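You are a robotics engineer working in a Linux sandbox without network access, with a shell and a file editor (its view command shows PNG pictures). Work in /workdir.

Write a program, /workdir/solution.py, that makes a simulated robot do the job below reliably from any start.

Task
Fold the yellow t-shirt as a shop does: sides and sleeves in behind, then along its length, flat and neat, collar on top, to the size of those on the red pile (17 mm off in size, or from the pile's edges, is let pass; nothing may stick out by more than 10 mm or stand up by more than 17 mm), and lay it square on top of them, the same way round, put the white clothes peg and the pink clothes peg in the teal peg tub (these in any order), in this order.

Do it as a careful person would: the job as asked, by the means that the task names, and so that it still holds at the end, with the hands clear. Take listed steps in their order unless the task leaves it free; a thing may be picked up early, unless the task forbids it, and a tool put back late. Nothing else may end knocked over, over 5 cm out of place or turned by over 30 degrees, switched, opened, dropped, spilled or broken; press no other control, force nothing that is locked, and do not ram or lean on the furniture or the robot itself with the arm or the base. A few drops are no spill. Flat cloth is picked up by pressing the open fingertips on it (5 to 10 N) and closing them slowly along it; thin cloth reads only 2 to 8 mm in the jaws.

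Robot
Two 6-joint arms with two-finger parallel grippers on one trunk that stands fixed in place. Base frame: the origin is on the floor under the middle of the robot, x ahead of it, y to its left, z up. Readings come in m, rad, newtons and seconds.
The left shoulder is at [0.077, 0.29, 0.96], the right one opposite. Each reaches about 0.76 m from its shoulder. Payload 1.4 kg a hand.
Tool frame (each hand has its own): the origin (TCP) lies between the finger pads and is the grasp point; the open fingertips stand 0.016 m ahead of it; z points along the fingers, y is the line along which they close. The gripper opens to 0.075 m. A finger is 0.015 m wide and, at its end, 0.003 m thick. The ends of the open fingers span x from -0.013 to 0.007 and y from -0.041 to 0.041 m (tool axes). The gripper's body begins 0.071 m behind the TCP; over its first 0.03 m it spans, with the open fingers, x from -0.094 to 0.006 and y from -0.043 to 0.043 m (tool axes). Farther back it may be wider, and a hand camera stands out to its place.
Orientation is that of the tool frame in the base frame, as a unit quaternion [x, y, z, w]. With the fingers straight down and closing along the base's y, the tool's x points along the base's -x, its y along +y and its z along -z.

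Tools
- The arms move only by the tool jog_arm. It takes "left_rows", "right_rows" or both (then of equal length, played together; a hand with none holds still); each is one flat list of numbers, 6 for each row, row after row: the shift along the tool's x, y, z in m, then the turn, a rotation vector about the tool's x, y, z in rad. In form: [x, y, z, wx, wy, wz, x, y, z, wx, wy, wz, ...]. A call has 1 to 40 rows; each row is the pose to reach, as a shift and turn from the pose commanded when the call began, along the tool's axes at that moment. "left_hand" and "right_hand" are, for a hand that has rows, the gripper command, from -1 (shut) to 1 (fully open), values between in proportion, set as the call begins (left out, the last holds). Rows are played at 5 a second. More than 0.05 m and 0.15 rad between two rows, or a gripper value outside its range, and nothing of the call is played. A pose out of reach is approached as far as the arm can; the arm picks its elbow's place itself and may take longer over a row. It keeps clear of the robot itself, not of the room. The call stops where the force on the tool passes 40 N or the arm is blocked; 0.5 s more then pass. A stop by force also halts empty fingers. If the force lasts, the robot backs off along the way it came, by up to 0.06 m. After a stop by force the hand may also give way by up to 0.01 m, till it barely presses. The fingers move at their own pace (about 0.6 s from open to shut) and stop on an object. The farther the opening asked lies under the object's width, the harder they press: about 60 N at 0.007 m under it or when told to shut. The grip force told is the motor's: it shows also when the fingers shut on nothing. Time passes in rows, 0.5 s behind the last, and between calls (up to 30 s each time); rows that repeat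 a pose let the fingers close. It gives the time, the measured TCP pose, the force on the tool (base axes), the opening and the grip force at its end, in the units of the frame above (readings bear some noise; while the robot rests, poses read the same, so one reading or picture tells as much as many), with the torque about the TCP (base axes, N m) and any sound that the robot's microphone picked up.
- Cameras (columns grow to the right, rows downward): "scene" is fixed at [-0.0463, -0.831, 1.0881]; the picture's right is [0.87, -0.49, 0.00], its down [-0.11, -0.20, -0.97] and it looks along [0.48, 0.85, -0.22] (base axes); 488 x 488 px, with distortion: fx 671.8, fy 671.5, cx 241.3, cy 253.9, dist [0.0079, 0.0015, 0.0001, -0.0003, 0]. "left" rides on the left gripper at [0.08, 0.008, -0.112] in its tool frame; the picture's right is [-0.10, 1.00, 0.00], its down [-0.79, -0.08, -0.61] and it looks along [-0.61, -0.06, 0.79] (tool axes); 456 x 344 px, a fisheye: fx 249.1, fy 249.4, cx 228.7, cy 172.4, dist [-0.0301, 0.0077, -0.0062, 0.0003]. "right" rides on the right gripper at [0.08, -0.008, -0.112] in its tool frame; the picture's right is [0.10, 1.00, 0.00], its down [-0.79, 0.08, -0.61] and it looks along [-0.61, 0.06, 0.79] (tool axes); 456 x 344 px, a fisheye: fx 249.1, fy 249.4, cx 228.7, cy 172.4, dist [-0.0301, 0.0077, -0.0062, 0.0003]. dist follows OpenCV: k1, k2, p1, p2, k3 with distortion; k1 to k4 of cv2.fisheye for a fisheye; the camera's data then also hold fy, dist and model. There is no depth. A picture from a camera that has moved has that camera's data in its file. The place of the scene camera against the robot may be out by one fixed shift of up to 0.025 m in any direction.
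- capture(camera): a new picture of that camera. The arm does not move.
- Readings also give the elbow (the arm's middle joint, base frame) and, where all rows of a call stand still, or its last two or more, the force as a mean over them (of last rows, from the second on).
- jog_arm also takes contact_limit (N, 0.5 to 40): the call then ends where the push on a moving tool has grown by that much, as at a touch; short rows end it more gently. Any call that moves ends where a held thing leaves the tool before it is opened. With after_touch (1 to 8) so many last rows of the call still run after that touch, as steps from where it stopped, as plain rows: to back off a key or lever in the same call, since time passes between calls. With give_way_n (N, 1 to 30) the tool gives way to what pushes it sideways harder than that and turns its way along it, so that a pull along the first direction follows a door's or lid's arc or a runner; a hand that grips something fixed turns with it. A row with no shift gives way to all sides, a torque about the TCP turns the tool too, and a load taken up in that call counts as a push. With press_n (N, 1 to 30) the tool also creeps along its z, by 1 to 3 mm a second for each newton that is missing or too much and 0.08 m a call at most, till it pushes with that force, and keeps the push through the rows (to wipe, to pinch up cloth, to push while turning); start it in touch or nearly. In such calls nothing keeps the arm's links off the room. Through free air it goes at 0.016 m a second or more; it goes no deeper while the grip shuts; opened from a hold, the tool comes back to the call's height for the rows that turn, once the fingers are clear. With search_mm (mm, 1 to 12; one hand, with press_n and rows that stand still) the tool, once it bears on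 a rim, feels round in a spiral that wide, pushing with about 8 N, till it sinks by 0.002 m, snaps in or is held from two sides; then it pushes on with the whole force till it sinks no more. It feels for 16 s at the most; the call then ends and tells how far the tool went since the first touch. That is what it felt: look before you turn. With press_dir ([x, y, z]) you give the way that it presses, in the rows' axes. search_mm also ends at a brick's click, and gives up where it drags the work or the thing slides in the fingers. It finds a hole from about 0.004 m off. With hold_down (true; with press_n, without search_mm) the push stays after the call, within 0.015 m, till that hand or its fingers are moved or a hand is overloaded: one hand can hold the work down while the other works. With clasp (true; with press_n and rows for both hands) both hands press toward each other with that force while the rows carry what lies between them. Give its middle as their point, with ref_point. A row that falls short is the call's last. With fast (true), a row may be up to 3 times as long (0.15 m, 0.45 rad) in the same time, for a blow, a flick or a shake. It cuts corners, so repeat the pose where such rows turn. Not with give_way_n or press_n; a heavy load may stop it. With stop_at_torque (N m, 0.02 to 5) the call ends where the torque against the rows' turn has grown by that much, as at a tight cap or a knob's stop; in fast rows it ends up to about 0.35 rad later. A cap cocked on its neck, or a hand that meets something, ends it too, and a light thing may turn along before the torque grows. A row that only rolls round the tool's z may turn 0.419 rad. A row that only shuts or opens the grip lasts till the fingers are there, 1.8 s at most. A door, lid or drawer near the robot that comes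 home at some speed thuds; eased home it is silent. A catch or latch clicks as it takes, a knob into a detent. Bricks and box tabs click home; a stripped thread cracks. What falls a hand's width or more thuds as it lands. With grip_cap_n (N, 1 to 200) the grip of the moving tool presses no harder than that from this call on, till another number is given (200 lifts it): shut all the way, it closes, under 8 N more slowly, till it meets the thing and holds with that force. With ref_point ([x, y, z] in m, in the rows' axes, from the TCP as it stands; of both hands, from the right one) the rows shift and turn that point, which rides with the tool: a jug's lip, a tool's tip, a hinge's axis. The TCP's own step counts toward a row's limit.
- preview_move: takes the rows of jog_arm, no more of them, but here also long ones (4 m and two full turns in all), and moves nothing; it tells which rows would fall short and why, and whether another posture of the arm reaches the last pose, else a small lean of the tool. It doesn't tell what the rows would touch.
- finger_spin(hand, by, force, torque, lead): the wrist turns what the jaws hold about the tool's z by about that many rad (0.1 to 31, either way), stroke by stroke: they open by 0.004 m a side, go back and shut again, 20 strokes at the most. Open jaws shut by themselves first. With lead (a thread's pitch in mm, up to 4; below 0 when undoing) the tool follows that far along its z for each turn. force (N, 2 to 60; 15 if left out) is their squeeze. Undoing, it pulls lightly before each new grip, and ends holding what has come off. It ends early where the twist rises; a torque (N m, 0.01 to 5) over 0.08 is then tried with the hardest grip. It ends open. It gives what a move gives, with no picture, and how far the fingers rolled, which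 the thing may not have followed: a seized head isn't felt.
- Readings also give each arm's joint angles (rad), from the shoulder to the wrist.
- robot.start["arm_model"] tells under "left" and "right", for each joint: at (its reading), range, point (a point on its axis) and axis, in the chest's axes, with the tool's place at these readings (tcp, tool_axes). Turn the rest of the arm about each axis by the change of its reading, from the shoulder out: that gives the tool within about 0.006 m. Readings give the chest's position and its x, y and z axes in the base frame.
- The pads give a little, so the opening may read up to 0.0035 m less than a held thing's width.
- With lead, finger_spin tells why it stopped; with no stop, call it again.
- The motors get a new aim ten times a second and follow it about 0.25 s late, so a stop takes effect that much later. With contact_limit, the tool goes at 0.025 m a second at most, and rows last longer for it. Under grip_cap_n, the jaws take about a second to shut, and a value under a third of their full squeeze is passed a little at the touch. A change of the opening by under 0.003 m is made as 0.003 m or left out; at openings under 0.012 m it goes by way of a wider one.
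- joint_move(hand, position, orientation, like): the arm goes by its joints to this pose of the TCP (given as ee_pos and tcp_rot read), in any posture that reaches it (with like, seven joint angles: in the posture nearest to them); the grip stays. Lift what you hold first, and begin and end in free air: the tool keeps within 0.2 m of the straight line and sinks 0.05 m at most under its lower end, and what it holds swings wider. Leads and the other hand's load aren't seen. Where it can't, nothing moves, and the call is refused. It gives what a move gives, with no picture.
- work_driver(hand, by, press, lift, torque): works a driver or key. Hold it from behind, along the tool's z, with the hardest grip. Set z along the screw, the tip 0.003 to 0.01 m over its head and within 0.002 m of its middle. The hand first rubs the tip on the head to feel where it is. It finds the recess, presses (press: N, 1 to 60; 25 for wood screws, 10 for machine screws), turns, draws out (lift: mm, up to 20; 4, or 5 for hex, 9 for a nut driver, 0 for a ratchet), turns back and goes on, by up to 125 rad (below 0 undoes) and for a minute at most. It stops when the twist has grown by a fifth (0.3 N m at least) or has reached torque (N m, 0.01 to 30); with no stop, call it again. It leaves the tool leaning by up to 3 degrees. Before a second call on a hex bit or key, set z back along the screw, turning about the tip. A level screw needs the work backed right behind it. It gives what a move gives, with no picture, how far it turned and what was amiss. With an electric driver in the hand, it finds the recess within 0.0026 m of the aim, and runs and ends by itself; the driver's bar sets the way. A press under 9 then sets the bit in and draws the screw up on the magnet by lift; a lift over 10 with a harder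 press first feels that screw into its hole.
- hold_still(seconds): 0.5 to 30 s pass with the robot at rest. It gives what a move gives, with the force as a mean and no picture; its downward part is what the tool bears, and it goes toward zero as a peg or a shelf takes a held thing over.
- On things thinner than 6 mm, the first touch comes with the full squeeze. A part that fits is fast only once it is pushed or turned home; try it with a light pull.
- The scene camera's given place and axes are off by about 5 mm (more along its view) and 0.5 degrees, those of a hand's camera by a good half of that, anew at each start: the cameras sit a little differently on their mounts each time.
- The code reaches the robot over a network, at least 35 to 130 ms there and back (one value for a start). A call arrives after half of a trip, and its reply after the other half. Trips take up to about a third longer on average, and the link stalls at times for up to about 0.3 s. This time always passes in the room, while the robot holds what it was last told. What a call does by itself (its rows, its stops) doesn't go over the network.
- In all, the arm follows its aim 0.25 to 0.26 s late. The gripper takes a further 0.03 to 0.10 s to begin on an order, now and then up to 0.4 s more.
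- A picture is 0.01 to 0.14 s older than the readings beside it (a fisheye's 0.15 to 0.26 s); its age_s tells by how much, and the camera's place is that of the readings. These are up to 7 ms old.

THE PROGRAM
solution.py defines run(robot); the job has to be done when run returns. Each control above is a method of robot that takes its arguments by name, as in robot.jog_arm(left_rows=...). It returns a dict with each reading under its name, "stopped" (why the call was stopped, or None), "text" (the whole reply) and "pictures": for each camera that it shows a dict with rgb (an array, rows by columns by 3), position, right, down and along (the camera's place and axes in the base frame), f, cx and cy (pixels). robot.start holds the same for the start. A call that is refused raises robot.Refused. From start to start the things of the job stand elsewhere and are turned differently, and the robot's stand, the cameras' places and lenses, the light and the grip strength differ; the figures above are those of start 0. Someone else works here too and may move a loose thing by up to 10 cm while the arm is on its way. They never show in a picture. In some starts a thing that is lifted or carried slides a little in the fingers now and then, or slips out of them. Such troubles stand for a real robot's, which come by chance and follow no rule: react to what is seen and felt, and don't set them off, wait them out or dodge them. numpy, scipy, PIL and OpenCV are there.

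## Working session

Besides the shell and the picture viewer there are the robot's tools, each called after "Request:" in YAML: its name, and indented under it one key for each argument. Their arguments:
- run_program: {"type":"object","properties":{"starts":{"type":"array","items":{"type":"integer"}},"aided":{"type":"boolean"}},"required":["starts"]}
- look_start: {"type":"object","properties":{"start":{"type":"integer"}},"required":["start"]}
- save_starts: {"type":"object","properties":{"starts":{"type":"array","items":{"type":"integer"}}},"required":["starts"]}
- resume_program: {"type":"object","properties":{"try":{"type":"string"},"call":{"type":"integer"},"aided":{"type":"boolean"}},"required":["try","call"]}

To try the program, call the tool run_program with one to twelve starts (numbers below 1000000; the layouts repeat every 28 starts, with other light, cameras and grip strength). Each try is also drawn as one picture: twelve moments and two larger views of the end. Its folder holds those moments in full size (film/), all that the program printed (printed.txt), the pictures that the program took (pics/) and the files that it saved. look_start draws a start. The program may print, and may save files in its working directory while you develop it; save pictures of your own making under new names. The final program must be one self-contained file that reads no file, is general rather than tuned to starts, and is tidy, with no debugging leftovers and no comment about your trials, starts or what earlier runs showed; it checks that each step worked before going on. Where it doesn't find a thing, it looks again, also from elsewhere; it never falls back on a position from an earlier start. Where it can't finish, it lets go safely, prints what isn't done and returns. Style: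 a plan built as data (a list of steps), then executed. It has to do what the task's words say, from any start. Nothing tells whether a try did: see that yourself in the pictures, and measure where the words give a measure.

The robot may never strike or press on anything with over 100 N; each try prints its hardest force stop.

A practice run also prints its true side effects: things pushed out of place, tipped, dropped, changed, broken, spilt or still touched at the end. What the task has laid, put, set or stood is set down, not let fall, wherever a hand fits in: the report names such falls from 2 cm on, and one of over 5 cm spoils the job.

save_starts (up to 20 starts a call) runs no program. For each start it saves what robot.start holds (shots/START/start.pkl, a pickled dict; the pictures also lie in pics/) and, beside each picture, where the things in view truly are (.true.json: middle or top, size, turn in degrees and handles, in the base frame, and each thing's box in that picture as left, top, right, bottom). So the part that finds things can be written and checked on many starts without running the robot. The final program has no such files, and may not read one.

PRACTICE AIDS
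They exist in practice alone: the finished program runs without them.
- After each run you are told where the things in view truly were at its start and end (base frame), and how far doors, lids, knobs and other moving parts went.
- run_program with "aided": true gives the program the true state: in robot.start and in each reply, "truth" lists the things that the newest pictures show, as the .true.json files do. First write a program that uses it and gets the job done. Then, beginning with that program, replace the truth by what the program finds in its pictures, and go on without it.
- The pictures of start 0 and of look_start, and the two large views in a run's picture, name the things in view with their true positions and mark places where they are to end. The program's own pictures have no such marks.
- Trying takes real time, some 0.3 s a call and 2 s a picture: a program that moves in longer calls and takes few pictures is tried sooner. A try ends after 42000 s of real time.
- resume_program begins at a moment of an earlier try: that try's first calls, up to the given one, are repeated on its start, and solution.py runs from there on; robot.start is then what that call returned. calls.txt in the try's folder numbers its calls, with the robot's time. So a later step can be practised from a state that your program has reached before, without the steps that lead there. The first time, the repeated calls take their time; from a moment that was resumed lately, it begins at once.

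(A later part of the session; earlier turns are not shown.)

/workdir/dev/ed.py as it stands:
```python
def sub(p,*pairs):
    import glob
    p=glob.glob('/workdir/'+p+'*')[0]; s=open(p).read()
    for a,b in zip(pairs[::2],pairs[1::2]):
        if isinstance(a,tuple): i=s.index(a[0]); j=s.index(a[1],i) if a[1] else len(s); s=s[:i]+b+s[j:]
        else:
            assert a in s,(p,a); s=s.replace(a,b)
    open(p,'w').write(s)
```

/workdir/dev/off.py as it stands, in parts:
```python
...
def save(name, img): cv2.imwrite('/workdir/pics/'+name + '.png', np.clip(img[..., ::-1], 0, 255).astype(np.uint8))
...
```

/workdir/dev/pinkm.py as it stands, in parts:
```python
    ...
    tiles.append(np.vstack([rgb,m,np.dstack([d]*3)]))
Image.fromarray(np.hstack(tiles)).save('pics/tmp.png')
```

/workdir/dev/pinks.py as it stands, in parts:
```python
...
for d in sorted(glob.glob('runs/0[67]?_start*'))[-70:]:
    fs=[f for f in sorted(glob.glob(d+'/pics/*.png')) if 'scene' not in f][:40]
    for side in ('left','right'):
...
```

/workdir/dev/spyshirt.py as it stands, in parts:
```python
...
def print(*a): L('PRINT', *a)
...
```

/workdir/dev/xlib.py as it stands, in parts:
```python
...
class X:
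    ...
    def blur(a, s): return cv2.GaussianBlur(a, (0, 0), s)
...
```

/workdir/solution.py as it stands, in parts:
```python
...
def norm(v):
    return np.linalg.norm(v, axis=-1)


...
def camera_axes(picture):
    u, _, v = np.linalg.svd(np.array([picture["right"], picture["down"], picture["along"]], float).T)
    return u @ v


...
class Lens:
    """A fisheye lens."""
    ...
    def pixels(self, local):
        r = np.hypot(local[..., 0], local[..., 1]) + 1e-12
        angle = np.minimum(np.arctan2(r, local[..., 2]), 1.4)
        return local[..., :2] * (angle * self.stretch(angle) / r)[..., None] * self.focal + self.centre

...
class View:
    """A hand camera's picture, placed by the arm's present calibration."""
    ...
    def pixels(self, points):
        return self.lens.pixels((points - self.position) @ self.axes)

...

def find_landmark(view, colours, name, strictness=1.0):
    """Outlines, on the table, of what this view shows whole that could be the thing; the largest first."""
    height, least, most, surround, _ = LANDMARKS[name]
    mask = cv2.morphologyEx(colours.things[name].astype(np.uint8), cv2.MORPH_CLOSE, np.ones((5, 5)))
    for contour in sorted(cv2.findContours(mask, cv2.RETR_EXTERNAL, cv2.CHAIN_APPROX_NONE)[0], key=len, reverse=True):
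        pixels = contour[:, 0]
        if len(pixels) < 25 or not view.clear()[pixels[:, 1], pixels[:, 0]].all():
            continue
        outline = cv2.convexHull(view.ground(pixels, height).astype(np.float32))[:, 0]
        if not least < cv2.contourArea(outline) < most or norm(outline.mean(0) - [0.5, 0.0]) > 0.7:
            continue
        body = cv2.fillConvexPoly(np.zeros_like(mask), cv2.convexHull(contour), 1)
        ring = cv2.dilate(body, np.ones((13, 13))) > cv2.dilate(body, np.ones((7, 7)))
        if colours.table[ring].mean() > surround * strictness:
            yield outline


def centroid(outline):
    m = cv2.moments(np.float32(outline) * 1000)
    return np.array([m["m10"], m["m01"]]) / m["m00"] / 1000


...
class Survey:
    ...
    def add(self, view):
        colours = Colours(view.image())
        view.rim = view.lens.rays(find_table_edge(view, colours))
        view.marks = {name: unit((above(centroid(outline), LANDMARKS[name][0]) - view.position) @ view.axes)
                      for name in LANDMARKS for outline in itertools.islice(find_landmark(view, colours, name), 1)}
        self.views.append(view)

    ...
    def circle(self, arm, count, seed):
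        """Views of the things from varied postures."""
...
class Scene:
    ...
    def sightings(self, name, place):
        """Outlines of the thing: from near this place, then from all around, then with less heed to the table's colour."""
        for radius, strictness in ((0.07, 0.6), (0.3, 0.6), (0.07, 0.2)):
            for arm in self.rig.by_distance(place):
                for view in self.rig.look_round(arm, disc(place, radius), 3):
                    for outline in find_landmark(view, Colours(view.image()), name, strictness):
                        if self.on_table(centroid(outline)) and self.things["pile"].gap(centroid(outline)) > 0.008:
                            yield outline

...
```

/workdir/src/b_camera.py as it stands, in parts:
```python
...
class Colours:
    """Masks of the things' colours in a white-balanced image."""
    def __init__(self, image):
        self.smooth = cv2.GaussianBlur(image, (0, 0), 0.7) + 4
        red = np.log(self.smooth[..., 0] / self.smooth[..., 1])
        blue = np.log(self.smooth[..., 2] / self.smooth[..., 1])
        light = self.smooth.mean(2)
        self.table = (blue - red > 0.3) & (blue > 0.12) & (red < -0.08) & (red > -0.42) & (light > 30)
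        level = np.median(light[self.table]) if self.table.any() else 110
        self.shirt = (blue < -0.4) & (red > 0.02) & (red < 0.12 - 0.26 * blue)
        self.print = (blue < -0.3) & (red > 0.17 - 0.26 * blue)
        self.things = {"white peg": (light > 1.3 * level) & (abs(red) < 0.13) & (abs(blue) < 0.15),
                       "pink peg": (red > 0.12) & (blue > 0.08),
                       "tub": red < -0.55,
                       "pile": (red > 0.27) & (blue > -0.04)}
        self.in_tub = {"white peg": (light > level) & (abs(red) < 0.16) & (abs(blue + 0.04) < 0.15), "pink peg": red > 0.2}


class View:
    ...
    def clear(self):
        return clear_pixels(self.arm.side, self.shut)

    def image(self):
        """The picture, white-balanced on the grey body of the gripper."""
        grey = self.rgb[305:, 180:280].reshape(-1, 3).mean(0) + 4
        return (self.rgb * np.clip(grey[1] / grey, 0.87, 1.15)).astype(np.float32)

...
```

```bash
cd /workdir && cat src/l_stack.py
```

```text
# ---------------------------------------------------------------- onto the pile

WEDGE = Grasp(0.072, 1.5, 0.004, 0.05, slide=0.078)
WEDGE_HEIGHT, WEDGE_LEAN, WEDGE_INSET = 0.036, 1.35, (-0.028, 0.052)
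SQUARE = np.array([(-0.5, -0.5), (0.5, -0.5), (0.5, 0.5), (-0.5, 0.5)])

# The hauled packet, in its own frame: where it is held, the direction of its tail, and that in which it runs straight.
HOLD, TAIL, TRAIL = np.array([0.072, -0.077]), 2.3, -1.0
TRAIL_LENGTH, TWIST_GAIN, TAIL_AREA = 0.186, 5.7, 0.027
STEERING_KNOTS, BOARDING_LIFT = (0.0, 0.1, 0.2, 0.29, 0.38, 0.47, 0.6, 0.8), ((0.05, 0.1), (0.0, 0.04))
HAUL_STEP, HAUL_LEAN = 0.015, {1: 1.18, -1: WEDGE_LEAN}

# A look at the hauled packet, so far `short` of the end. Its tail should then lie at this `height`, so far `behind` the
# hand; of what it is off, these `shares` along and across remain in the end, and it tells of so much `turn` a metre.
Watch = collections.namedtuple("Watch", "short height behind shares turn")
WATCHES = (Watch(0.085, 0.03, 0.12, (0.25, 0.35), 2.5), Watch(0.015, 0.051, 0.14, (0.7, 0.25), 0.0))


def excess(values, limit):
    return np.maximum(values - limit, 0)


class Haul:
    """The way on which the packet, trailing behind the hand like a cart, comes to lie square on the pile.

    As it boards, it heads for the pile's middle, for a pull off the middle would turn the topmost shirt. `start` has the
    hand's place and the packet's turn. The fingers point `entry` to the left of that turn, and at first by `twist` more.
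    """

    def __init__(self, scene, arm, start, entry, twist=0.0, hold=HOLD):
        self.scene, self.arm, self.start, self.entry, self.twist, self.hold = scene, arm, start, entry, twist, hold
        distance, limits = norm(scene.pile(hold) - start.origin) + 0.001, np.array([1.5, 0.6, 0.6] + [1.35] * 6 + [1.65] * 2)
        guesses = ([distance] + [0] * 10, [distance + 0.25, -0.5, -0.2, -0.8, -0.3, 0, -1, -1, 0.7, 1, 1],
                   [distance + 0.65, -0.5, -0.1, -0.8, 0, -0.3, -0.6, -0.6, 0, 1.5, 1.5])
        best = min((least_squares(self.faults, guess, x_scale=[0.1, 0.3, 0.3] + [1] * 8, max_nfev=50,
                                  bounds=(np.r_[0, -limits[1:]], limits)) for guess in guesses), key=lambda fit: fit.cost)
        self.cost, self.length, (self.places, self.turns, self.pointings) = best.cost, best.x[0], self.trace(best.x)

    def trace(self, controls):
        """From its length, the hand's twists and the steering: the hand's places, the packet's turns, the hand's turns."""
        gone = np.linspace(0, controls[0], 37)
        steps, to_go = np.diff(gone, prepend=0), gone[::-1]
        twists = np.interp(to_go, (0.0, 0.15, 0.3), (controls[2] / 3, controls[2], controls[1]))
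        twists = self.twist + (twists - self.twist) * np.minimum(gone / 0.06, 1)
        steering = np.interp(to_go, STEERING_KNOTS, controls[3:])
        rates = np.sin(steering) / TRAIL_LENGTH + twists * np.interp(to_go, (0.02, 0.06), (0, TWIST_GAIN))
        turns = self.start.turn + np.cumsum(steps * rates)
        places = self.start.origin + np.cumsum((steps * heading(turns - steps * rates / 2 + TRAIL + steering)).T, 0)
        return places, turns, turns + self.entry + twists

    def faults(self, controls):
        pile, block, arm = self.scene.pile, self.scene.things["pile"], self.arm
        places, turns, pointings = self.trace(controls)
        corners = np.array([Frame(places, turns)(corner - self.hold) for corner in SQUARE * FOLDED])
        room = self.scene.room(corners.reshape(-1, 2), "pile").reshape(4, -1)
        rim = np.r_[corners, (corners + np.roll(corners, 1, 0)) / 2]
        early = np.minimum(block.gap(rim) - 0.01, 0).min(0) * np.clip(block.gap(places) / 0.03, 0, 1)
        centres, wrists = corners.mean(0), places - 0.18 * heading(pointings).T
        levers = (left_of((centres - pile.origin).T).T * unit(np.gradient(centres, axis=0) + 1e-9)).sum(1)
        boarding = np.exp(-(block.gap(centres) / 0.03)**2)
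        return np.r_[(corners[:, -1] - pile(SQUARE * FOLDED)).ravel() / 0.006, early / 0.02,
                     boarding**2 * excess(abs(levers), 0.05) / 0.006, boarding * excess(wrap(turns - pile.turn), 0.55) / 0.2,
                     controls / [0.3, 0.25, 0.13, 1.0, 1.1, 1.3, 1.4, 1.5, 1.5, 1.3, 1.3], np.diff(controls[3:]) / 1.5,
                     excess(abs(controls[3:5]), 0.3) / 0.19, excess(controls[-2:], 1.3) / 0.12,
                     excess(arm.distance(wrists), 0.565) / 0.02,
                     excess(abs(wrap(pointings - angle_of((wrists - arm.base[:2]).T))), 1.5) / 0.2,
                     np.minimum(room - np.minimum(room[:, :1], 0.01), 0).min(0) / 0.036]

    def turn_at(self, short):
        return np.interp(self.length - short, np.linspace(0, self.length, len(self.turns)), self.turns)

    def ways(self, short=0.0, lift=0.0):
        """The way of the hand, now up by `lift`, till `short` before its end.

        Held high, the packet drags less on the pile. The left hand's camera rides over the packet, so that hand leans less.
        """
        gone = np.linspace(0, self.length, len(self.places))
        gaps = np.minimum.accumulate(self.scene.things["pile"].gap(self.places))
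        heights = np.interp(gaps, (0.05, 0.11), (1, 0)) * (PILE_HEIGHT + np.interp(gone[::-1], *BOARDING_LIFT))
        heights = np.r_[lift, np.minimum(heights, lift + gone)[1:]]
        leans = np.interp(gone + lift, (0.0, 0.04), (WEDGE_LEAN, HAUL_LEAN[self.arm.sign]))
        stations = np.array([station(place, WEDGE_HEIGHT + height, pointing, 0.1, lean, 0.1)
                             for place, height, pointing, lean in zip(self.places, heights, self.pointings, leans)])
        shortened = [np.interp(gone * (1 - short / self.length), gone, column) for column in stations.T]
        return ways_through({self.arm: np.transpose(shortened)}, HAUL_STEP)


class Stacker:
    """Takes the right corner of the fold between level fingers and draws the packet over the table and onto the pile."""

    def __init__(self, rig, scene, hands, eyes, folder):
        self.rig, self.scene, self.hands, self.eyes, self.folder = rig, scene, hands, eyes, folder
        self.hold = HOLD

    def allow_for(self, offset):
        """Aims the next haul against the offset with which this packet came to lie."""
        self.hold = np.clip(self.hold - 0.4 * np.clip(offset, -0.018, 0.018), HOLD - 0.015, HOLD + 0.015)

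    def tail_place(self, arm, tail, watch):
        """The middle of the packet's far part, in a frame that points from the hand to it; None if the hand hides it."""
        views = self.rig.look_at(arm.partner, disc(tail(watch.behind, 0.0), 0.14), 1)
        self.rig.rest(arm.partner)
        sight = self.eyes.sight(views, tail.origin, watch.height)
        if sight is None or tail.local(views[0].position[:2])[0] < 0.05:
            return None
        grid = sight.outline.grid
        cells, count = tail.local(grid.all_places()[sight.outline.mask > 0]), int(TAIL_AREA / grid.cell**2)
        return cells[np.argsort(-cells[:, 0])[:count]].mean(0) if len(cells) >= count else None

    def advance(self, arm, turn, entry, stray, short):
        """Hauls on till `short` of the end, the packet's tail lying off by `stray`; gives the packet's turn there."""
        place, tool = arm.aimed_pose()
        haul = Haul(self.scene, arm, Frame(place[:2], turn), entry, wrap(angle_of(tool[:, 2]) - entry - turn),
                    Frame(self.hold, TAIL)(-stray))
        short = min(short, 0.9 * haul.length)
        course = Course(haul.ways(short, place[2] - TABLE - WEDGE_HEIGHT), self.scene.blocks())
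        if course.fault > 12 or not self.hands.follow(course):
            raise Trouble("the folded shirt could not be drawn onto the pile")
        return haul.turn_at(short)

    def draw(self, arm, turn):
        """Goes in ever shorter legs, each planned anew from where the packet is seen to be."""
        entry, stray = wrap(angle_of(arm.aimed_pose()[1][:, 2]) - turn), np.zeros(2)
        for watch in WATCHES:
            turn = self.advance(arm, turn, entry, stray, watch.short)
            seen = self.tail_place(arm, Frame(arm.aimed_pose()[0][:2], turn + TAIL), watch)
            off = np.zeros(2) if seen is None else np.clip(seen - (watch.behind, 0.0) - stray, -0.03, 0.03)
            stray, turn, entry = stray + off * watch.shares, turn + off[1] * watch.turn, entry - off[1] * watch.turn
        self.advance(arm, turn, entry, stray, 0.0)

    def stack(self):
        self.scene.find_pile()
        packet = self.folder.measure(self.folder.packet.frame, 0.0)
        rim = packet.frame.local(packet.outline.points)
        corner = np.minimum(packet.size * SQUARE[1], rim[(rim @ SQUARE[1]).argmax()] + 0.004)
        start = Frame(packet.frame(corner + WEDGE_INSET), packet.frame.turn)
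        hauls = [Haul(self.scene, arm, start, ALONG + askew) for askew in (0.15, -0.1, -0.35) for arm in self.rig.arms]
        hauls.sort(key=lambda haul: haul.cost + (4 * (haul.entry - ALONG) + 5) * haul.arm.sign)
        arm = self.folder.take((haul.ways() for haul in hauls), WEDGE).arms[0]
        try:
            self.draw(arm, start.turn)
        finally:
            self.hands.let_go([arm], WEDGE.release, WEDGE.slide)


class Inspector:
    """Measures the folded shirt on the pile."""

    def __init__(self, rig, scene, folder, stacker):
        self.rig, self.scene, self.folder, self.stacker = rig, scene, folder, stacker

    def stoops(self):
        """Tracks that bring a hand's camera down to look level over the pile, each with its arm and its ease."""
        for arm, facing, side in itertools.product(self.rig.arms, np.arange(-2.4, 2.4, 0.1), (-1, 1)):
            tool = tool_frame(facing, 1.1, side * ALONG)
            place = self.scene.pile.origin - 0.31 * heading(facing - 0.44 * side) - (tool @ arm.mount[0])[:2]
            track = np.array([arm.joints_for(above(place, height), tool) for height in (0.16, 0.12, 0.08, 0.045, 0.027)])
            balls = bodies(arm.base, track + arm.error[:6])[3]
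            gap = min((block.gap(balls) - BALLS)[:, :10].min() for block in self.scene.blocks() + TRUNK)
            ease = min(gap / 0.03, (track - JOINT_LOW).min() / 0.1, (JOINT_HIGH - track).min() / 0.1)
            if ease > 1 and self.scene.on_table(place):
                yield arm, track, min(ease, 2) - abs(track[-1, 4])

    def thickness(self):
        """How high the packet stands above the pile; 0 where no camera can get down beside it."""
        if not (stoops := list(self.stoops())):
            return 0.0
        arm, track, _ = max(stoops, key=lambda stoop: stoop[2])
        self.rig.rest(*self.rig.arms)
        self.rig.swing({arm: track[0]}, {arm: 0.0}, floor=0.16)
        self.rig.play({arm: track}, settle=2)
        view, centre = self.rig.snap(arm), self.scene.pile.origin
        if not self.rig.play({arm: track[::-1]}):
            self.rig.recover(arm)
        heights = np.arange(0, 0.08, 0.0005)
        places = centre + np.outer(np.arange(-0.15, 0.15, 0.001), left_of(unit(centre - view.position[:2])))
        at = view.pixels(np.array([on_plane(places, PILE_HEIGHT + height) for height in heights])).astype(np.float32)
        colours = Colours(cv2.remap(view.image() * view.clear()[..., None], at, None, cv2.INTER_CUBIC).clip(0))
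        patches = ndimage.label(ndimage.binary_opening(colours.shirt | colours.print, iterations=3))[0]
        return heights[(patches == 1 + np.bincount(patches.ravel())[1:].argmax()).any(1)].max() + 0.0025

    def pile_shift(self):
        """How far red cloth shows outside the box that the pile filled before the packet came."""
        shift = 0.0
        for view in self.scene.shirt_views:
            things = Colours(view.image()).things
            red = np.argwhere(ndimage.binary_opening(things["pile"] & ~things["pink peg"] & view.clear(), iterations=2))
            if len(red):
                gaps = np.min([self.scene.things["pile"].gap(view.ground(red[:, ::-1], height))
                               for height in np.linspace(0, PILE_HEIGHT, 5)], 0)
                shift = max(shift, np.percentile(np.r_[0, gaps[gaps < 0.05]], 99))
        return shift

    def flaws(self, packet):
        """What may be amiss, each with the share that it takes of what is let pass."""
        pile = self.scene.pile
        rim = pile.local(packet.outline.points)
        yield "is not of the pile's size", abs([packet.size, packet.bounds] - FOLDED).max() / OFF_SIZE
        yield "lies off the pile's edges", abs([rim.max(0), -rim.min(0)] - FOLDED / 2).max() / OFF_SIZE
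        yield "lies askew", abs(wrap(packet.frame.turn - pile.turn)) * norm(FOLDED / 2) / OFF_SIZE
        yield "has pushed the pile askew", self.pile_shift() / OFF_SIZE
        yield "has a part that sticks out", (packet.bulge - 0.0015) / STICKING_OUT
        yield "has a part that stands up", (self.thickness() - FLAT_PACKET) / STANDING_UP

    def inspect(self):
        packet = self.folder.measure(self.scene.pile, PILE_HEIGHT)
        self.stacker.allow_for(self.scene.pile.local(packet.frame.origin))
        for flaw, share in self.flaws(packet):
            if share > self.folder.leeway():
                raise Trouble(f"the folded shirt {flaw}")
        self.scene.things["pile"].top += FLAT_PACKET + STANDING_UP
```

```bash
cd /workdir && cp solution.py /tmp/sol_old.py && python3 - <<'EOF'
exec(open('dev/ed.py').read())
sub('src/b','''        self.things = {"white peg"''','''        self.pinkish = (red > 0.12) & (blue > 0.08)
        by_pile = cv2.blur(np.float32((red > 0.5) & (blue > -0.04) & (blue < 0.3 * red - 0.06)), (15, 15)) > 0.15
        self.things = {"white peg"''','''"pink peg": (red > 0.12) & (blue > 0.08),''','''"pink peg": self.pinkish & ~by_pile,''')
sub('src/l','''            things = Colours(view.image()).things
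            red = np.argwhere(ndimage.binary_opening(things["pile"] & ~things["pink peg"] & view.clear(), iterations=2))''','''            colours = Colours(view.image())
            red = np.argwhere(ndimage.binary_opening(colours.things["pile"] & ~colours.pinkish & view.clear(), iterations=2))''')
EOF
cat src/[a-y]_*.py > solution.py; cat runs/072_start330/pics/186_right.json; sed -n 1,36p src/b_camera.py
```

```text
{"position": [0.3751, -0.0584, 1.0282], "right": [0.214, 0.9446, 0.2491], "down": [0.7527, -0.3219, 0.5742], "along": [0.6226, 0.0647, -0.7799], "f": 249.1, "cx": 228.7, "cy": 172.4, "fy": 249.4, "dist": [-0.0301, 0.0077, -0.0062, 0.0003], "model": "fisheye", "age_s": 0.164}# ---------------------------------------------------------------- pictures

HAND_OUTLINE_SHUT = np.array([(230, 122), (268, 175), (302, 228), (308, 248), (356, 244), (370, 300), (325, 344),
                              (140, 344), (118, 295), (126, 240), (160, 236), (195, 170)])
HAND_OUTLINE_OPEN = np.array([(165, 130), (184, 145), (186, 258), (228, 258), (232, 234), (285, 230), (281, 130),
                              (298, 120), (330, 160), (375, 200), (408, 245), (365, 305), (325, 344), (150, 344),
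                              (105, 295), (68, 245)])
AT_FINGERTIPS = np.s_[120:175, 195:260]


def camera_axes(picture):
    u, _, v = np.linalg.svd(np.array([picture["right"], picture["down"], picture["along"]], float).T)
    return u @ v


def clear_pixels(side, shut):
    """The part of a hand camera's picture that its own gripper does not cover."""
    mask = np.zeros((344, 456), np.uint8)
    cv2.circle(mask, (228, 172), 250, 1, -1)
    cv2.rectangle(mask, (0, 0), (455, 343), 0, 5)
    cv2.fillPoly(mask, [HAND_OUTLINE_SHUT if shut else HAND_OUTLINE_OPEN], 0)
    return (mask if side == "left" else mask[:, ::-1]) > 0


class Lens:
    """A fisheye lens."""

    def __init__(self, picture):
        self.focal = np.array([picture["f"], picture["fy"]], float)
        self.centre = np.array([picture["cx"], picture["cy"]], float)
        self.k = np.array(picture["dist"], float)

    def stretch(self, angle):
        t, k = angle * angle, self.k
        return 1 + t * (k[0] + t * (k[1] + t * (k[2] + t * k[3])))
```

```bash
cd /workdir && cat > dev/pinkc.py <<'EOF'
import sys, glob, json, numpy as np, cv2
from PIL import Image
N={};O={}
exec(open('solution.py').read(), N); exec(open('/tmp/sol_old.py').read(), O)
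def view(ns,f):
    j=json.load(open(f[:-3]+'json'))
    v=ns['View'].__new__(ns['View'])
    v.rgb=np.array(Image.open(f).convert('RGB')); v.lens=ns['Lens'](j); v.position=np.array(j['position']); v.axes=ns['camera_axes'](j)
    v.shut=True; v.arm=type('A',(),{'side':'left' if 'left' in f else 'right'})
    return v
tot=np.zeros(4,int); tiles=[]
for d in sorted(glob.glob('runs/07[02]_start*')+glob.glob('runs/069_start*')):
    fs=[f for f in sorted(glob.glob(d+'/pics/*.png')) if 'scene' not in f][:60]
    for f in fs:
        r=[]
        for ns in (O,N):
            v=view(ns,f); r.append([ns['centroid'](o) for o in ns['find_landmark'](v,ns['Colours'](v.image()),'pink peg',0.6)])
        o,n=r
        k=None
        if o and n and np.linalg.norm(o[0]-n[0])<0.002: tot[0]+=1
        elif o and not n: k=1
        elif n and not o: k=2
        elif o and n: k=3
        if k:
            tot[k]+=1
            im=v.rgb.copy()
            for l,c,rad in ((o,(0,255,255),14),(n,(0,255,0),18)):
                for p in l[:1]: cv2.circle(im,tuple(int(x) for x in v.pixels(N['above'](p,0.0075))),rad,c,2)
            cv2.putText(im,f[5:8]+' '+f[14:17]+' %d'%k,(5,25),0,.8,(255,255,0),2)
            tiles.append(cv2.resize(im,(228,172),interpolation=cv2.INTER_AREA))
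print('same,lost,gained,moved',tot)
tiles=tiles[:48]
while len(tiles)%8: tiles.append(tiles[0]*0)
Image.fromarray(np.vstack([np.hstack(tiles[i:i+8]) for i in range(0,len(tiles),8)])).save('pics/tmp.png')
EOF
time python3 dev/pinkc.py
```

```text
same,lost,gained,moved [1141    4   31    8]
real	1m19.229s
user	1m1.440s
sys	0m10.826s
```

View /workdir/pics/tmp.png

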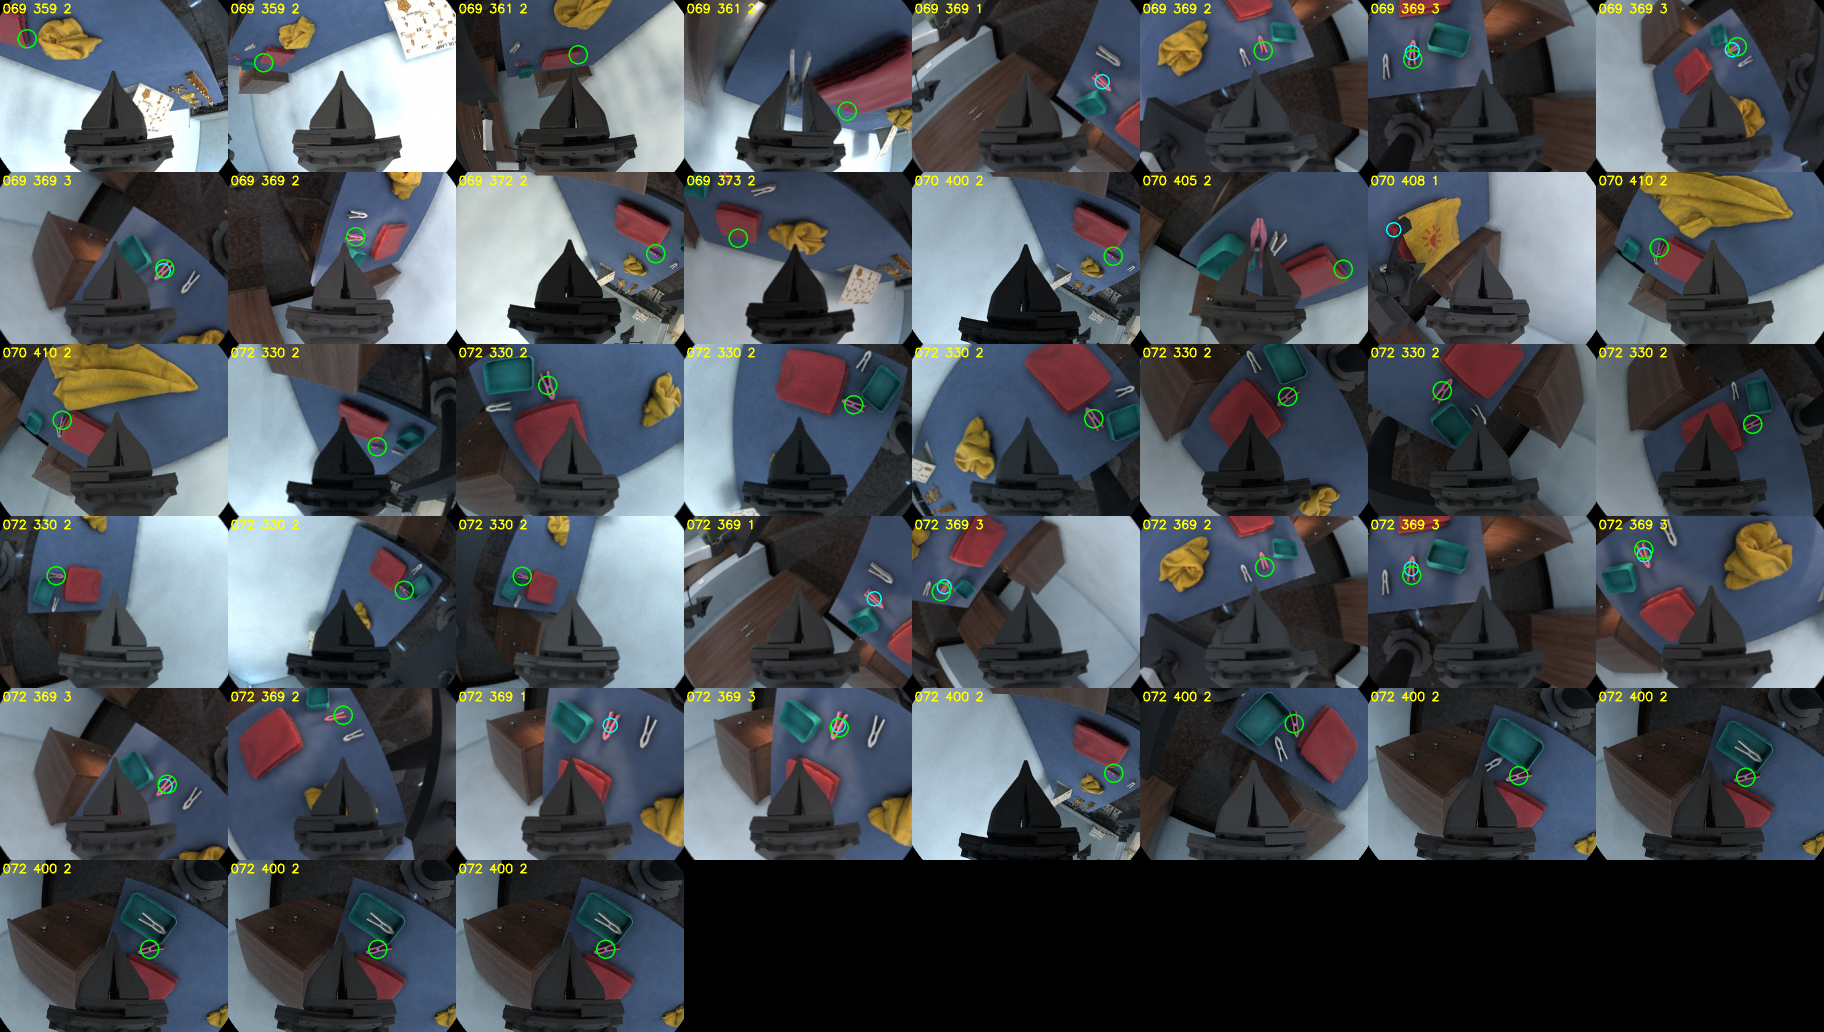

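```bash
cd /workdir && python3 - <<'EOF'
exec(open('dev/ed.py').read())
sub('src/b','''        self.pinkish = (red > 0.12) & (blue > 0.08)
        by_pile = ''','''        self.by_pile = ''','''"pink peg": self.pinkish & ~by_pile,''','''"pink peg": (red > 0.12) & (blue > 0.08),''')
sub('src/l','''            colours = Colours(view.image())
            red = np.argwhere(ndimage.binary_opening(colours.things["pile"] & ~colours.pinkish & view.clear(), iterations=2))''','''            things = Colours(view.image()).things
            red = np.argwhere(ndimage.binary_opening(things["pile"] & ~things["pink peg"] & view.clear(), iterations=2))''')
sub('src/d','def find_landmark(view, colours, name, strictness=1.0):','def find_landmark(view, colours, name, strictness=1.0, cut_from_pile=False):',
'''    mask = cv2.morphologyEx(colours.things[name].astype(np.uint8), cv2.MORPH_CLOSE, np.ones((5, 5)))''',
'''    mask = np.uint8(colours.things[name] & ~(colours.by_pile & cut_from_pile))
    mask = cv2.morphologyEx(mask, cv2.MORPH_CLOSE, np.ones((5, 5)))''')
sub('src/g','''"""Outlines of the thing: from near this place, then from all around, then with less heed to the table's colour."""
        for radius, strictness in ((0.07, 0.6), (0.3, 0.6), (0.07, 0.2)):''','''"""Outlines of the thing: near this place, all around, with less heed to the table's colour, touching the pile."""
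        for radius, strictness, cut_from_pile in ((0.07, 0.6, False), (0.3, 0.6, False), (0.07, 0.2, False), (0.07, 0.4, True)):''',
'name, strictness):','name, strictness, cut_from_pile):')
EOF
cat src/[a-y]_*.py > solution.py; diff /tmp/sol_old.py solution.py; grep -n PATIENCE src/*.py; for d in runs/070_start*; do echo "$d $(tail -1 $d/calls.txt | cut -c1-60) $(wc -l < $d/printed.txt)"; done; cat runs/070_start408/printed.txt | cut -c1-150 | head -30
```

```text
290a291
>         self.by_pile = cv2.blur(np.float32((red > 0.5) & (blue > -0.04) & (blue < 0.3 * red - 0.06)), (15, 15)) > 0.15
573c574
< def find_landmark(view, colours, name, strictness=1.0):
---
> def find_landmark(view, colours, name, strictness=1.0, cut_from_pile=False):
576c577,578
<     mask = cv2.morphologyEx(colours.things[name].astype(np.uint8), cv2.MORPH_CLOSE, np.ones((5, 5)))
---
>     mask = np.uint8(colours.things[name] & ~(colours.by_pile & cut_from_pile))
>     mask = cv2.morphologyEx(mask, cv2.MORPH_CLOSE, np.ones((5, 5)))
1169,1170c1171,1172
<         """Outlines of the thing: from near this place, then from all around, then with less heed to the table's colour."""
<         for radius, strictness in ((0.07, 0.6), (0.3, 0.6), (0.07, 0.2)):
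---
>         """Outlines of the thing: near this place, all around, with less heed to the table's colour, touching the pile."""
>         for radius, strictness, cut_from_pile in ((0.07, 0.6, False), (0.3, 0.6, False), (0.07, 0.2, False), (0.07, 0.4, True)):
1173c1175
<                     for outline in find_landmark(view, Colours(view.image()), name, strictness):
---
>                     for outline in find_landmark(view, Colours(view.image()), name, strictness, cut_from_pile):
src/k_fold.py:8:PATIENCE = 6000.0
src/k_fold.py:139:        return np.interp(self.rig.time / PATIENCE, (0.3, 0.7, 1.0), (0.88, 1.0, 1.25))
src/y_plan.py:46:            elif step.otherwise and fresh_starts < MOST_FRESH_STARTS and rig.time < PATIENCE:
runs/070_start400 831 1452.0 s jog_arm 2
runs/070_start401 356 529.1 s jog_arm 1
runs/070_start402 1186 2069.9 s jog_arm 6
runs/070_start403 944 1673.0 s jog_arm 3
runs/070_start404 849 1461.0 s jog_arm 3
runs/070_start405 320 470.9 s jog_arm 1
runs/070_start406 962 1705.2 s jog_arm 5
runs/070_start407 2963 6113.4 s jog_arm 31
runs/070_start408 3551 6635.9 s jog_arm 16
runs/070_start409 562 911.5 s jog_arm 2
runs/070_start410 3142 6125.7 s jog_arm 9
runs/070_start411 697 1243.9 s jog_arm 3
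see that it lies neat on the pile: the folded shirt is not of the pile's size
see that it lies neat on the pile: the folded shirt lies off the pile's edges
see that it lies neat on the pile: the folded shirt lies askew
see that it lies neat on the pile: the folded shirt lies askew
see that it lies neat on the pile: the folded shirt lies askew
see that it lies neat on the pile: the folded shirt lies off the pile's edges
fold in the first side: the first side is not folded neatly
see that it lies neat on the pile: the folded shirt lies off the pile's edges
see that it lies neat on the pile: the folded shirt is not of the pile's size
fold in the first side: the first side is not folded neatly
see that it lies neat on the pile: the folded shirt is not of the pile's size
see that it lies neat on the pile: the folded shirt lies askew
see that it lies neat on the pile: the folded shirt lies askew
see that it lies neat on the pile: the folded shirt lies askew
see that it lies neat on the pile: the folded shirt lies off the pile's edges
Done.
```

```bash
cd /workdir && cat src/k_fold.py | sed -n 1,151p; sed -n 1,60p dev/off.py
```

```text
# ---------------------------------------------------------------- folding

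STRIP_WIDTH, HEM_WIDTH = 0.17, 0.154
FIRST_FOLD = np.array([HALF_BODY - HEM_FLAP, FOLD_LINE])
LANDING, DRIFT, PIVOT = {1: 0.31, -1: 0.297}, 0.01, 0.13
SLEEVE_ROOT, SLEEVE_SLANT = np.array([-0.085, 0.413]), -0.7
OFF_SIZE, STICKING_OUT, STANDING_UP, FLAT_PACKET = 0.017, 0.01, 0.017, 0.026
PATIENCE = 6000.0
STRIP_AREA = list(itertools.product(np.linspace(-0.14, 0.13, 6), np.linspace(-0.03, 0.47, 10)))


class Strip:
    """The shirt with its sides `folded` in: its frame, at the middle of the hem, and its width along its length."""

    def __init__(self, outline, frame, folded):
        for _ in range(2):
            x, y = frame.local(outline.points).T
            facing = (outline.normals @ frame.axes.T)[:, 0] * (abs(y - 0.2) < 0.18)
            slant, middle = np.mean([np.polyfit(y[side * facing > 0.7], x[side * facing > 0.7] - side * STRIP_WIDTH / 2, 1)
                                     for side in folded], 0)
            frame = Frame(frame(middle, np.median(y[(abs(x - middle) < 0.07) & (y < 0.2)])), frame.turn - slant)
        self.frame, self.points = frame, frame.local(outline.points)
        x, y = self.points.T
        self.length = y.max()
        self.sides = np.array([[pick(x[abs(y - share * self.length) < 0.015]) for pick in (min, max)]
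                               for share in np.linspace(0.08, 0.85, 6)])
        self.widths = np.diff(self.sides)[:, 0]
        self.collar = frame.local(outline.find(COLLAR)[0](HALF_COLLAR[-1]))

    def farthest(self, *outward):
        return self.points[(self.points @ outward).argmax()]


class Folder:
    """Folds the spread shirt."""

    def __init__(self, rig, scene, hands, eyes, spreader):
        self.rig, self.scene, self.hands, self.eyes, self.spreader = rig, scene, hands, eyes, spreader
        self.frame, self.packet, self.lines = None, None, FIRST_FOLD

    def take(self, options, grasp):
        """Takes hold of the cloth for the first of the ways that can be followed."""
        course = self.hands.plan(options, grasp)
        if course is None:
            raise Trouble("the shirt is out of reach")
        if not self.hands.take(course):
            raise Miss("the fingers did not get hold of the shirt")
        return course

    def move(self, options, grasp=PINCH):
        course = self.take(options, grasp)
        held = self.hands.follow(course)
        self.hands.set_down(course)
        if not held:
            raise Trouble("the shirt slipped out of the fingers")
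        return course

    def strip(self, *folded):
        strip = Strip(self.eyes.look(0.008).outline, self.frame, folded)
        self.frame = self.spreader.strip = strip.frame
        return strip

    def fold_first_side(self):
        """Hangs the shirt by the line of the fold and lays it face down, the side on top."""
        sight = self.eyes.look()
        open_side = sight.open_side()
        grips = open_side and dict(zip(self.rig.arms, sight.line_grips(open_side, self.lines)))
        if not grips or not any(self.spreader.hang(grips, folding_lay(taut(*grips.values())), grasp)
                                for grasp in (WIDE_PINCH, PINCH)):
            self.spreader.shunned.append(self.spreader.laid)
            raise Trouble("the line of the first fold is out of reach")
        if not self.first_side_neat():
            self.spreader.done.append("twist")
            raise Trouble("the first side is not folded neatly")

    def first_side_neat(self):
        """Measures the first fold; where it is far off, the next one will be aimed the other way."""
        sight = self.eyes.look()
        self.frame = sight.outline.find(OPEN_HALF)[0]
        if sight.shows(OPEN_HALF, self.frame) < 0.65 or sight.face_up(self.frame):
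            return False
        strip = self.strip(1)
        off = np.clip([strip.sides[:2, 0].mean() + HALF_BODY, strip.collar[0]], -0.022, 0.022)
        self.lines = np.clip(self.lines + 0.8 * (off - off.clip(-0.008, 0.008)), FIRST_FOLD - 0.018, FIRST_FOLD + 0.015)
        askew = max(abs(strip.collar[0]), abs(strip.sides[:3] - (-HALF_BODY, STRIP_WIDTH / 2)).max())
        return askew < 0.02 and strip.farthest(-1.0, 0.1)[0] < -0.213

    def turn_in(self, held, goal, closing, rise):
        """Turns the held point over the second fold, on a low arc."""
        frame = self.frame
        arc = ((0, -0.003, 0.8), (0.03, 0.015, 0.8), (0.3, rise, 0.6), (0.7, rise, 0.3), (1, 0.005 + 0.3 * rise, 0.15))
        stations = [station(frame(held + (goal - held) * share), height, frame.turn + closing * (1 - 2 * share), 0.3,
                            -share, tilt) for share, height, tilt in arc]
        self.move(ways_through({arm: stations}, 0.02) for arm in self.rig.arms)

    def fold_second_side(self):
        held = self.strip(1).farthest(-1.0, -1.0) + (0.024, 0.012)
        self.turn_in(held, (STRIP_WIDTH - 2 * HEM_WIDTH - held[0], held[1] + 0.006), 0.0, 0.035)

    def fold_second_sleeve(self):
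        """The hem has drawn the sleeve inward; laid at its own slant, it draws that pleat out again."""
        tip = self.strip(1).farthest(-1.0, 0.1)
        goal = SLEEVE_ROOT + norm(tip - SLEEVE_ROOT) * heading(SLEEVE_SLANT)
        self.turn_in(tip + (PINCH_DEPTH, 0.0), goal - (PINCH_DEPTH, 0.0), 0.6, 0.07)
        self.scene.shirt = self.frame(STRIP_AREA)
        if abs(self.strip(-1, 1).widths - STRIP_WIDTH).max() > 0.028:
            raise Trouble("the second side is not folded neatly")

    def tow_line(self, tow):
        """The strip's frame, swung round by as little as keeps the fold on the table after this tow."""
        swung = (Frame(self.frame(0.0, PIVOT), self.frame.turn + veer) for veer in np.arange(0, 0.36, 0.05))
        return max((Frame(frame(0.0, -PIVOT), frame.turn) for frame in swung),
                   key=lambda frame: min(self.scene.survey.margin(frame(0.09, tow + 0.15)), -0.012))

    def collar_ways(self, strip, near, tow, slant):
        frames, stations = [strip.frame] * 2 + [self.tow_line(tow)] * 6, {}
        for arm, side, first in ((near.partner, -1, 1), (near, 1, slant)):
            x, top = strip.farthest(0.85 * side, 0.5) + 0.03 * heading(-ALONG - 0.7 * side)
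            end = tow + LANDING[side] - top
            arc = ((top, -0.003, first, 0, 0.8), (top + 0.015, 0.02, first, 0, 0.8), (top + 0.045, 0.035, first, 0, 0.8),
                   (top + tow - 0.01, 0.07, 1, 0, 0.8), (top + tow - 0.04, 0.09, 0.6, 0, 0.8),
                   (tow + 0.235, 0.09, -0.4, -0.3, 0.8), (end + 0.07, 0.07, -1, -0.7, 0.5), (end, 0.024, -1, -1.0, 0.25))
            stations[arm] = [station(frame(x + DRIFT * max(-askew, 0), y), height, frame.turn - ALONG - 0.7 * side * askew,
                                     0.25, lean, tilt) for frame, (y, height, askew, lean, tilt) in zip(frames, arc)]
        return ways_through(stations, np.array([20, 22, 22, 20, 25, 25, 18]) / 1000)

    def fold_length(self):
        """Draws the strip straight by its shoulders and turns them over onto the hem."""
        strip, frame = self.strip(-1, 1), self.frame
        options = (self.collar_ways(strip, near, tow, slant) for near in self.rig.arms[::-1] for slant in (1, 2)
                   for tow in np.arange(0.11, 0.38, 0.02) if near.spare_reach(frame(0.08, tow - 0.04), 0.03) > 0.03)
        course = self.move(options, WIDE_PINCH)
        self.spreader.strip = None
        shoulders = np.mean([way.places[-1, :2] for way in course.ways], 0)
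        self.measure(Frame(shoulders + 0.06 * frame.up, frame.turn + np.pi), 0.0)

    def leeway(self):
        """The share of the tolerances that may be used: a margin is kept while there is time to fold the shirt anew."""
        return np.interp(self.rig.time / PATIENCE, (0.3, 0.7, 1.0), (0.88, 1.0, 1.25))

    def measure(self, expected, height):
        self.scene.shirt = disc(expected.origin, 0.19)
        sight = self.eyes.look(height + 0.015)
        packet = self.packet = Packet(sight.outline, expected.turn)
        if abs(packet.size - FOLDED).max() > 0.025 or packet.bulge > (self.leeway() + 0.5) * STICKING_OUT:
            raise Trouble("the folded shirt is not of the pile's size")
        if (norm(sight.print - packet.frame(0.0, -0.035)) < 0.045).sum() * sight.outline.grid.cell**2 < 6e-4:
            raise Trouble("the front of the folded shirt does not lie on top")
        return packet


# offline access to the sources and to saved looks
import glob,pickle,os,sys
exec(''.join(open(f).read() for f in sorted(glob.glob('/workdir/src/[a-y]_*.py'))))
def save(name, img): cv2.imwrite('/workdir/pics/'+name + '.png', np.clip(img[..., ::-1], 0, 255).astype(np.uint8))
_S=pickle.load(open('/workdir/shots/0/start.pkl','rb'))
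ARMS={s:Arm(s,_S) for s in ('left','right')}
def views_of(look):
    out=[]
    for t in look['views']:
        v=View(ARMS[t[0]],t[1] if t[1].ndim==3 else cv2.imdecode(t[1],1)[...,::-1]); v.position,v.axes,v.shut=t[2:5]; out.append(v)
    return out
def looks(run): return pickle.load(open(glob.glob('/workdir/runs/'+run.rstrip('/')+'/looks.pkl')[0],'rb'))
def survey_of(n):
    D=pickle.load(open('/workdir/dev/sv/%d.pkl'%n,'rb'))
    for s,e in zip(('left','right'),D['errors']): ARMS[s]=Arm(s,D['start']); ARMS[s].error=e
    return D
def tile(ims,cols):
    ims=list(ims)
    while len(ims)%cols: ims.append(0*ims[0])
    return np.vstack([np.hstack(ims[i:i+cols]) for i in range(0,len(ims),cols)])
class _Robot: start=_S
_RIG=[]
def scene_of(n):
    if not _RIG: _RIG.append(Rig(_Robot))
    sc=Scene(_RIG[0]); D = pickle.load(open('/workdir/dev/scene/%d.pkl' % n, 'rb')); sc.rig.left.error, sc.rig.right.error = D['errors']; sc.survey.table, sc.survey.places, sc.shirt = D['table'], D['places'], disc(D['heap'], .17)
    sc.pile = Frame(*D['pile']); sc.things = {k: Block(**b) for k, b in D['things'].items()}
    o=dict(sc.rig.outlooks); sc.map_surroundings(); sc.rig.outlooks=o
    if os.environ.get('NOF'): del sc.things['furniture']
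    for a in sc.rig.arms: a.aim=a.rest_joints()
    return sc
def draw_scene(sc,g):
    P=g.all_places(); im=np.zeros(P.shape[:2]+(3,),np.uint8); im[sc.survey.margin(P)>0]=(60,80,110)
    for k,b in list(sc.things.items())+[('t',TRUNK[0])]: im[b.gap(P)<0]={'pile':(190,50,50),'tub':(0,150,130)}.get(k,(130,130,130))
    for a in sc.rig.arms: cv2.circle(im,tuple(g.pixels(a.base).astype(int)),int(.65/g.cell),(0,160,0))
    return im
def sight_at(look,h=None):
    g=Grid(look['c'],.4,.0015); im,seen=top_view(views_of(look),g,look['h'] if h is None else h); c=Colours(im); s=Sight(Outline(ndimage.binary_opening(c.shirt&seen,iterations=2),g),c,seen); s.im=im; s.g=g; return s
```

```bash
cd /workdir && cat > dev/skew.py <<'EOF'
import sys, glob, json, numpy as np, cv2
from PIL import Image
exec(open('solution.py').read())
def view(f):
    j=json.load(open(f[:-3]+'json'))
    v=View.__new__(View)
    v.rgb=np.array(Image.open(f).convert('RGB')); v.lens=Lens(j); v.position=np.array(j['position']); v.axes=camera_axes(j)
    v.shut=True; v.arm=type('A',(),{'side':'left' if 'left' in f else 'right'})
    return v
d=sys.argv[1]
fs=sorted([f for f in glob.glob('runs/'+d+'/pics/*.png') if 'scene' not in f],key=lambda f:int(f.split('/')[-1].split('_')[0]))
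print(len(fs),fs[-1])
ps=[centroid(o) for f in fs[:25] for v in [view(f)] for o in find_landmark(v,Colours(v.image()),'pile')]
print(np.median(ps,0) if ps else None)
EOF
python3 dev/skew.py 070_start408; ls runs/070_start408/pics | grep png | sort -n | awk -F_ '{printf "%s ", $1}' | cut -c1-900
```

```text
740 runs/070_start408/pics/3642_right.png
[0.74670438 0.02238905]
000 000 000 004 007 009 011 015 017 020 022 026 028 030 033 035 037 040 042 044 047 049 051 054 056 058 061 064 067 069 071 074 076 078 081 083 085 088 090 092 095 097 099 103 106 108 111 114 117 120 130 136 138 147 153 156 159 173 175 178 192 194 196 198 201 214 216 218 232 234 236 250 252 254 267 270 272 274 287 289 291 304 307 309 322 324 326 339 341 343 345 358 360 362 375 377 380 391 393 395 407 409 411 424 426 428 430 432 443 447 453 455 467 469 471 484 486 488 500 502 505 517 519 521 534 536 538 551 553 555 566 568 570 582 584 586 598 600 602 604 606 617 621 627 629 641 643 645 657 659 661 674 676 678 689 691 693 706 708 710 712 724 726 728 741 743 745 757 759 762 773 775 777 788 790 792 805 807 809 811 813 823 827 833 835 847 849 851 863 865 867 880 882 884 896 898 900 912 914 916 918 931 933 935 947 949 951 953 966 968 970 982 984 986 998 1000 1002 1014 1016 1018 1029 1031 1033 
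```

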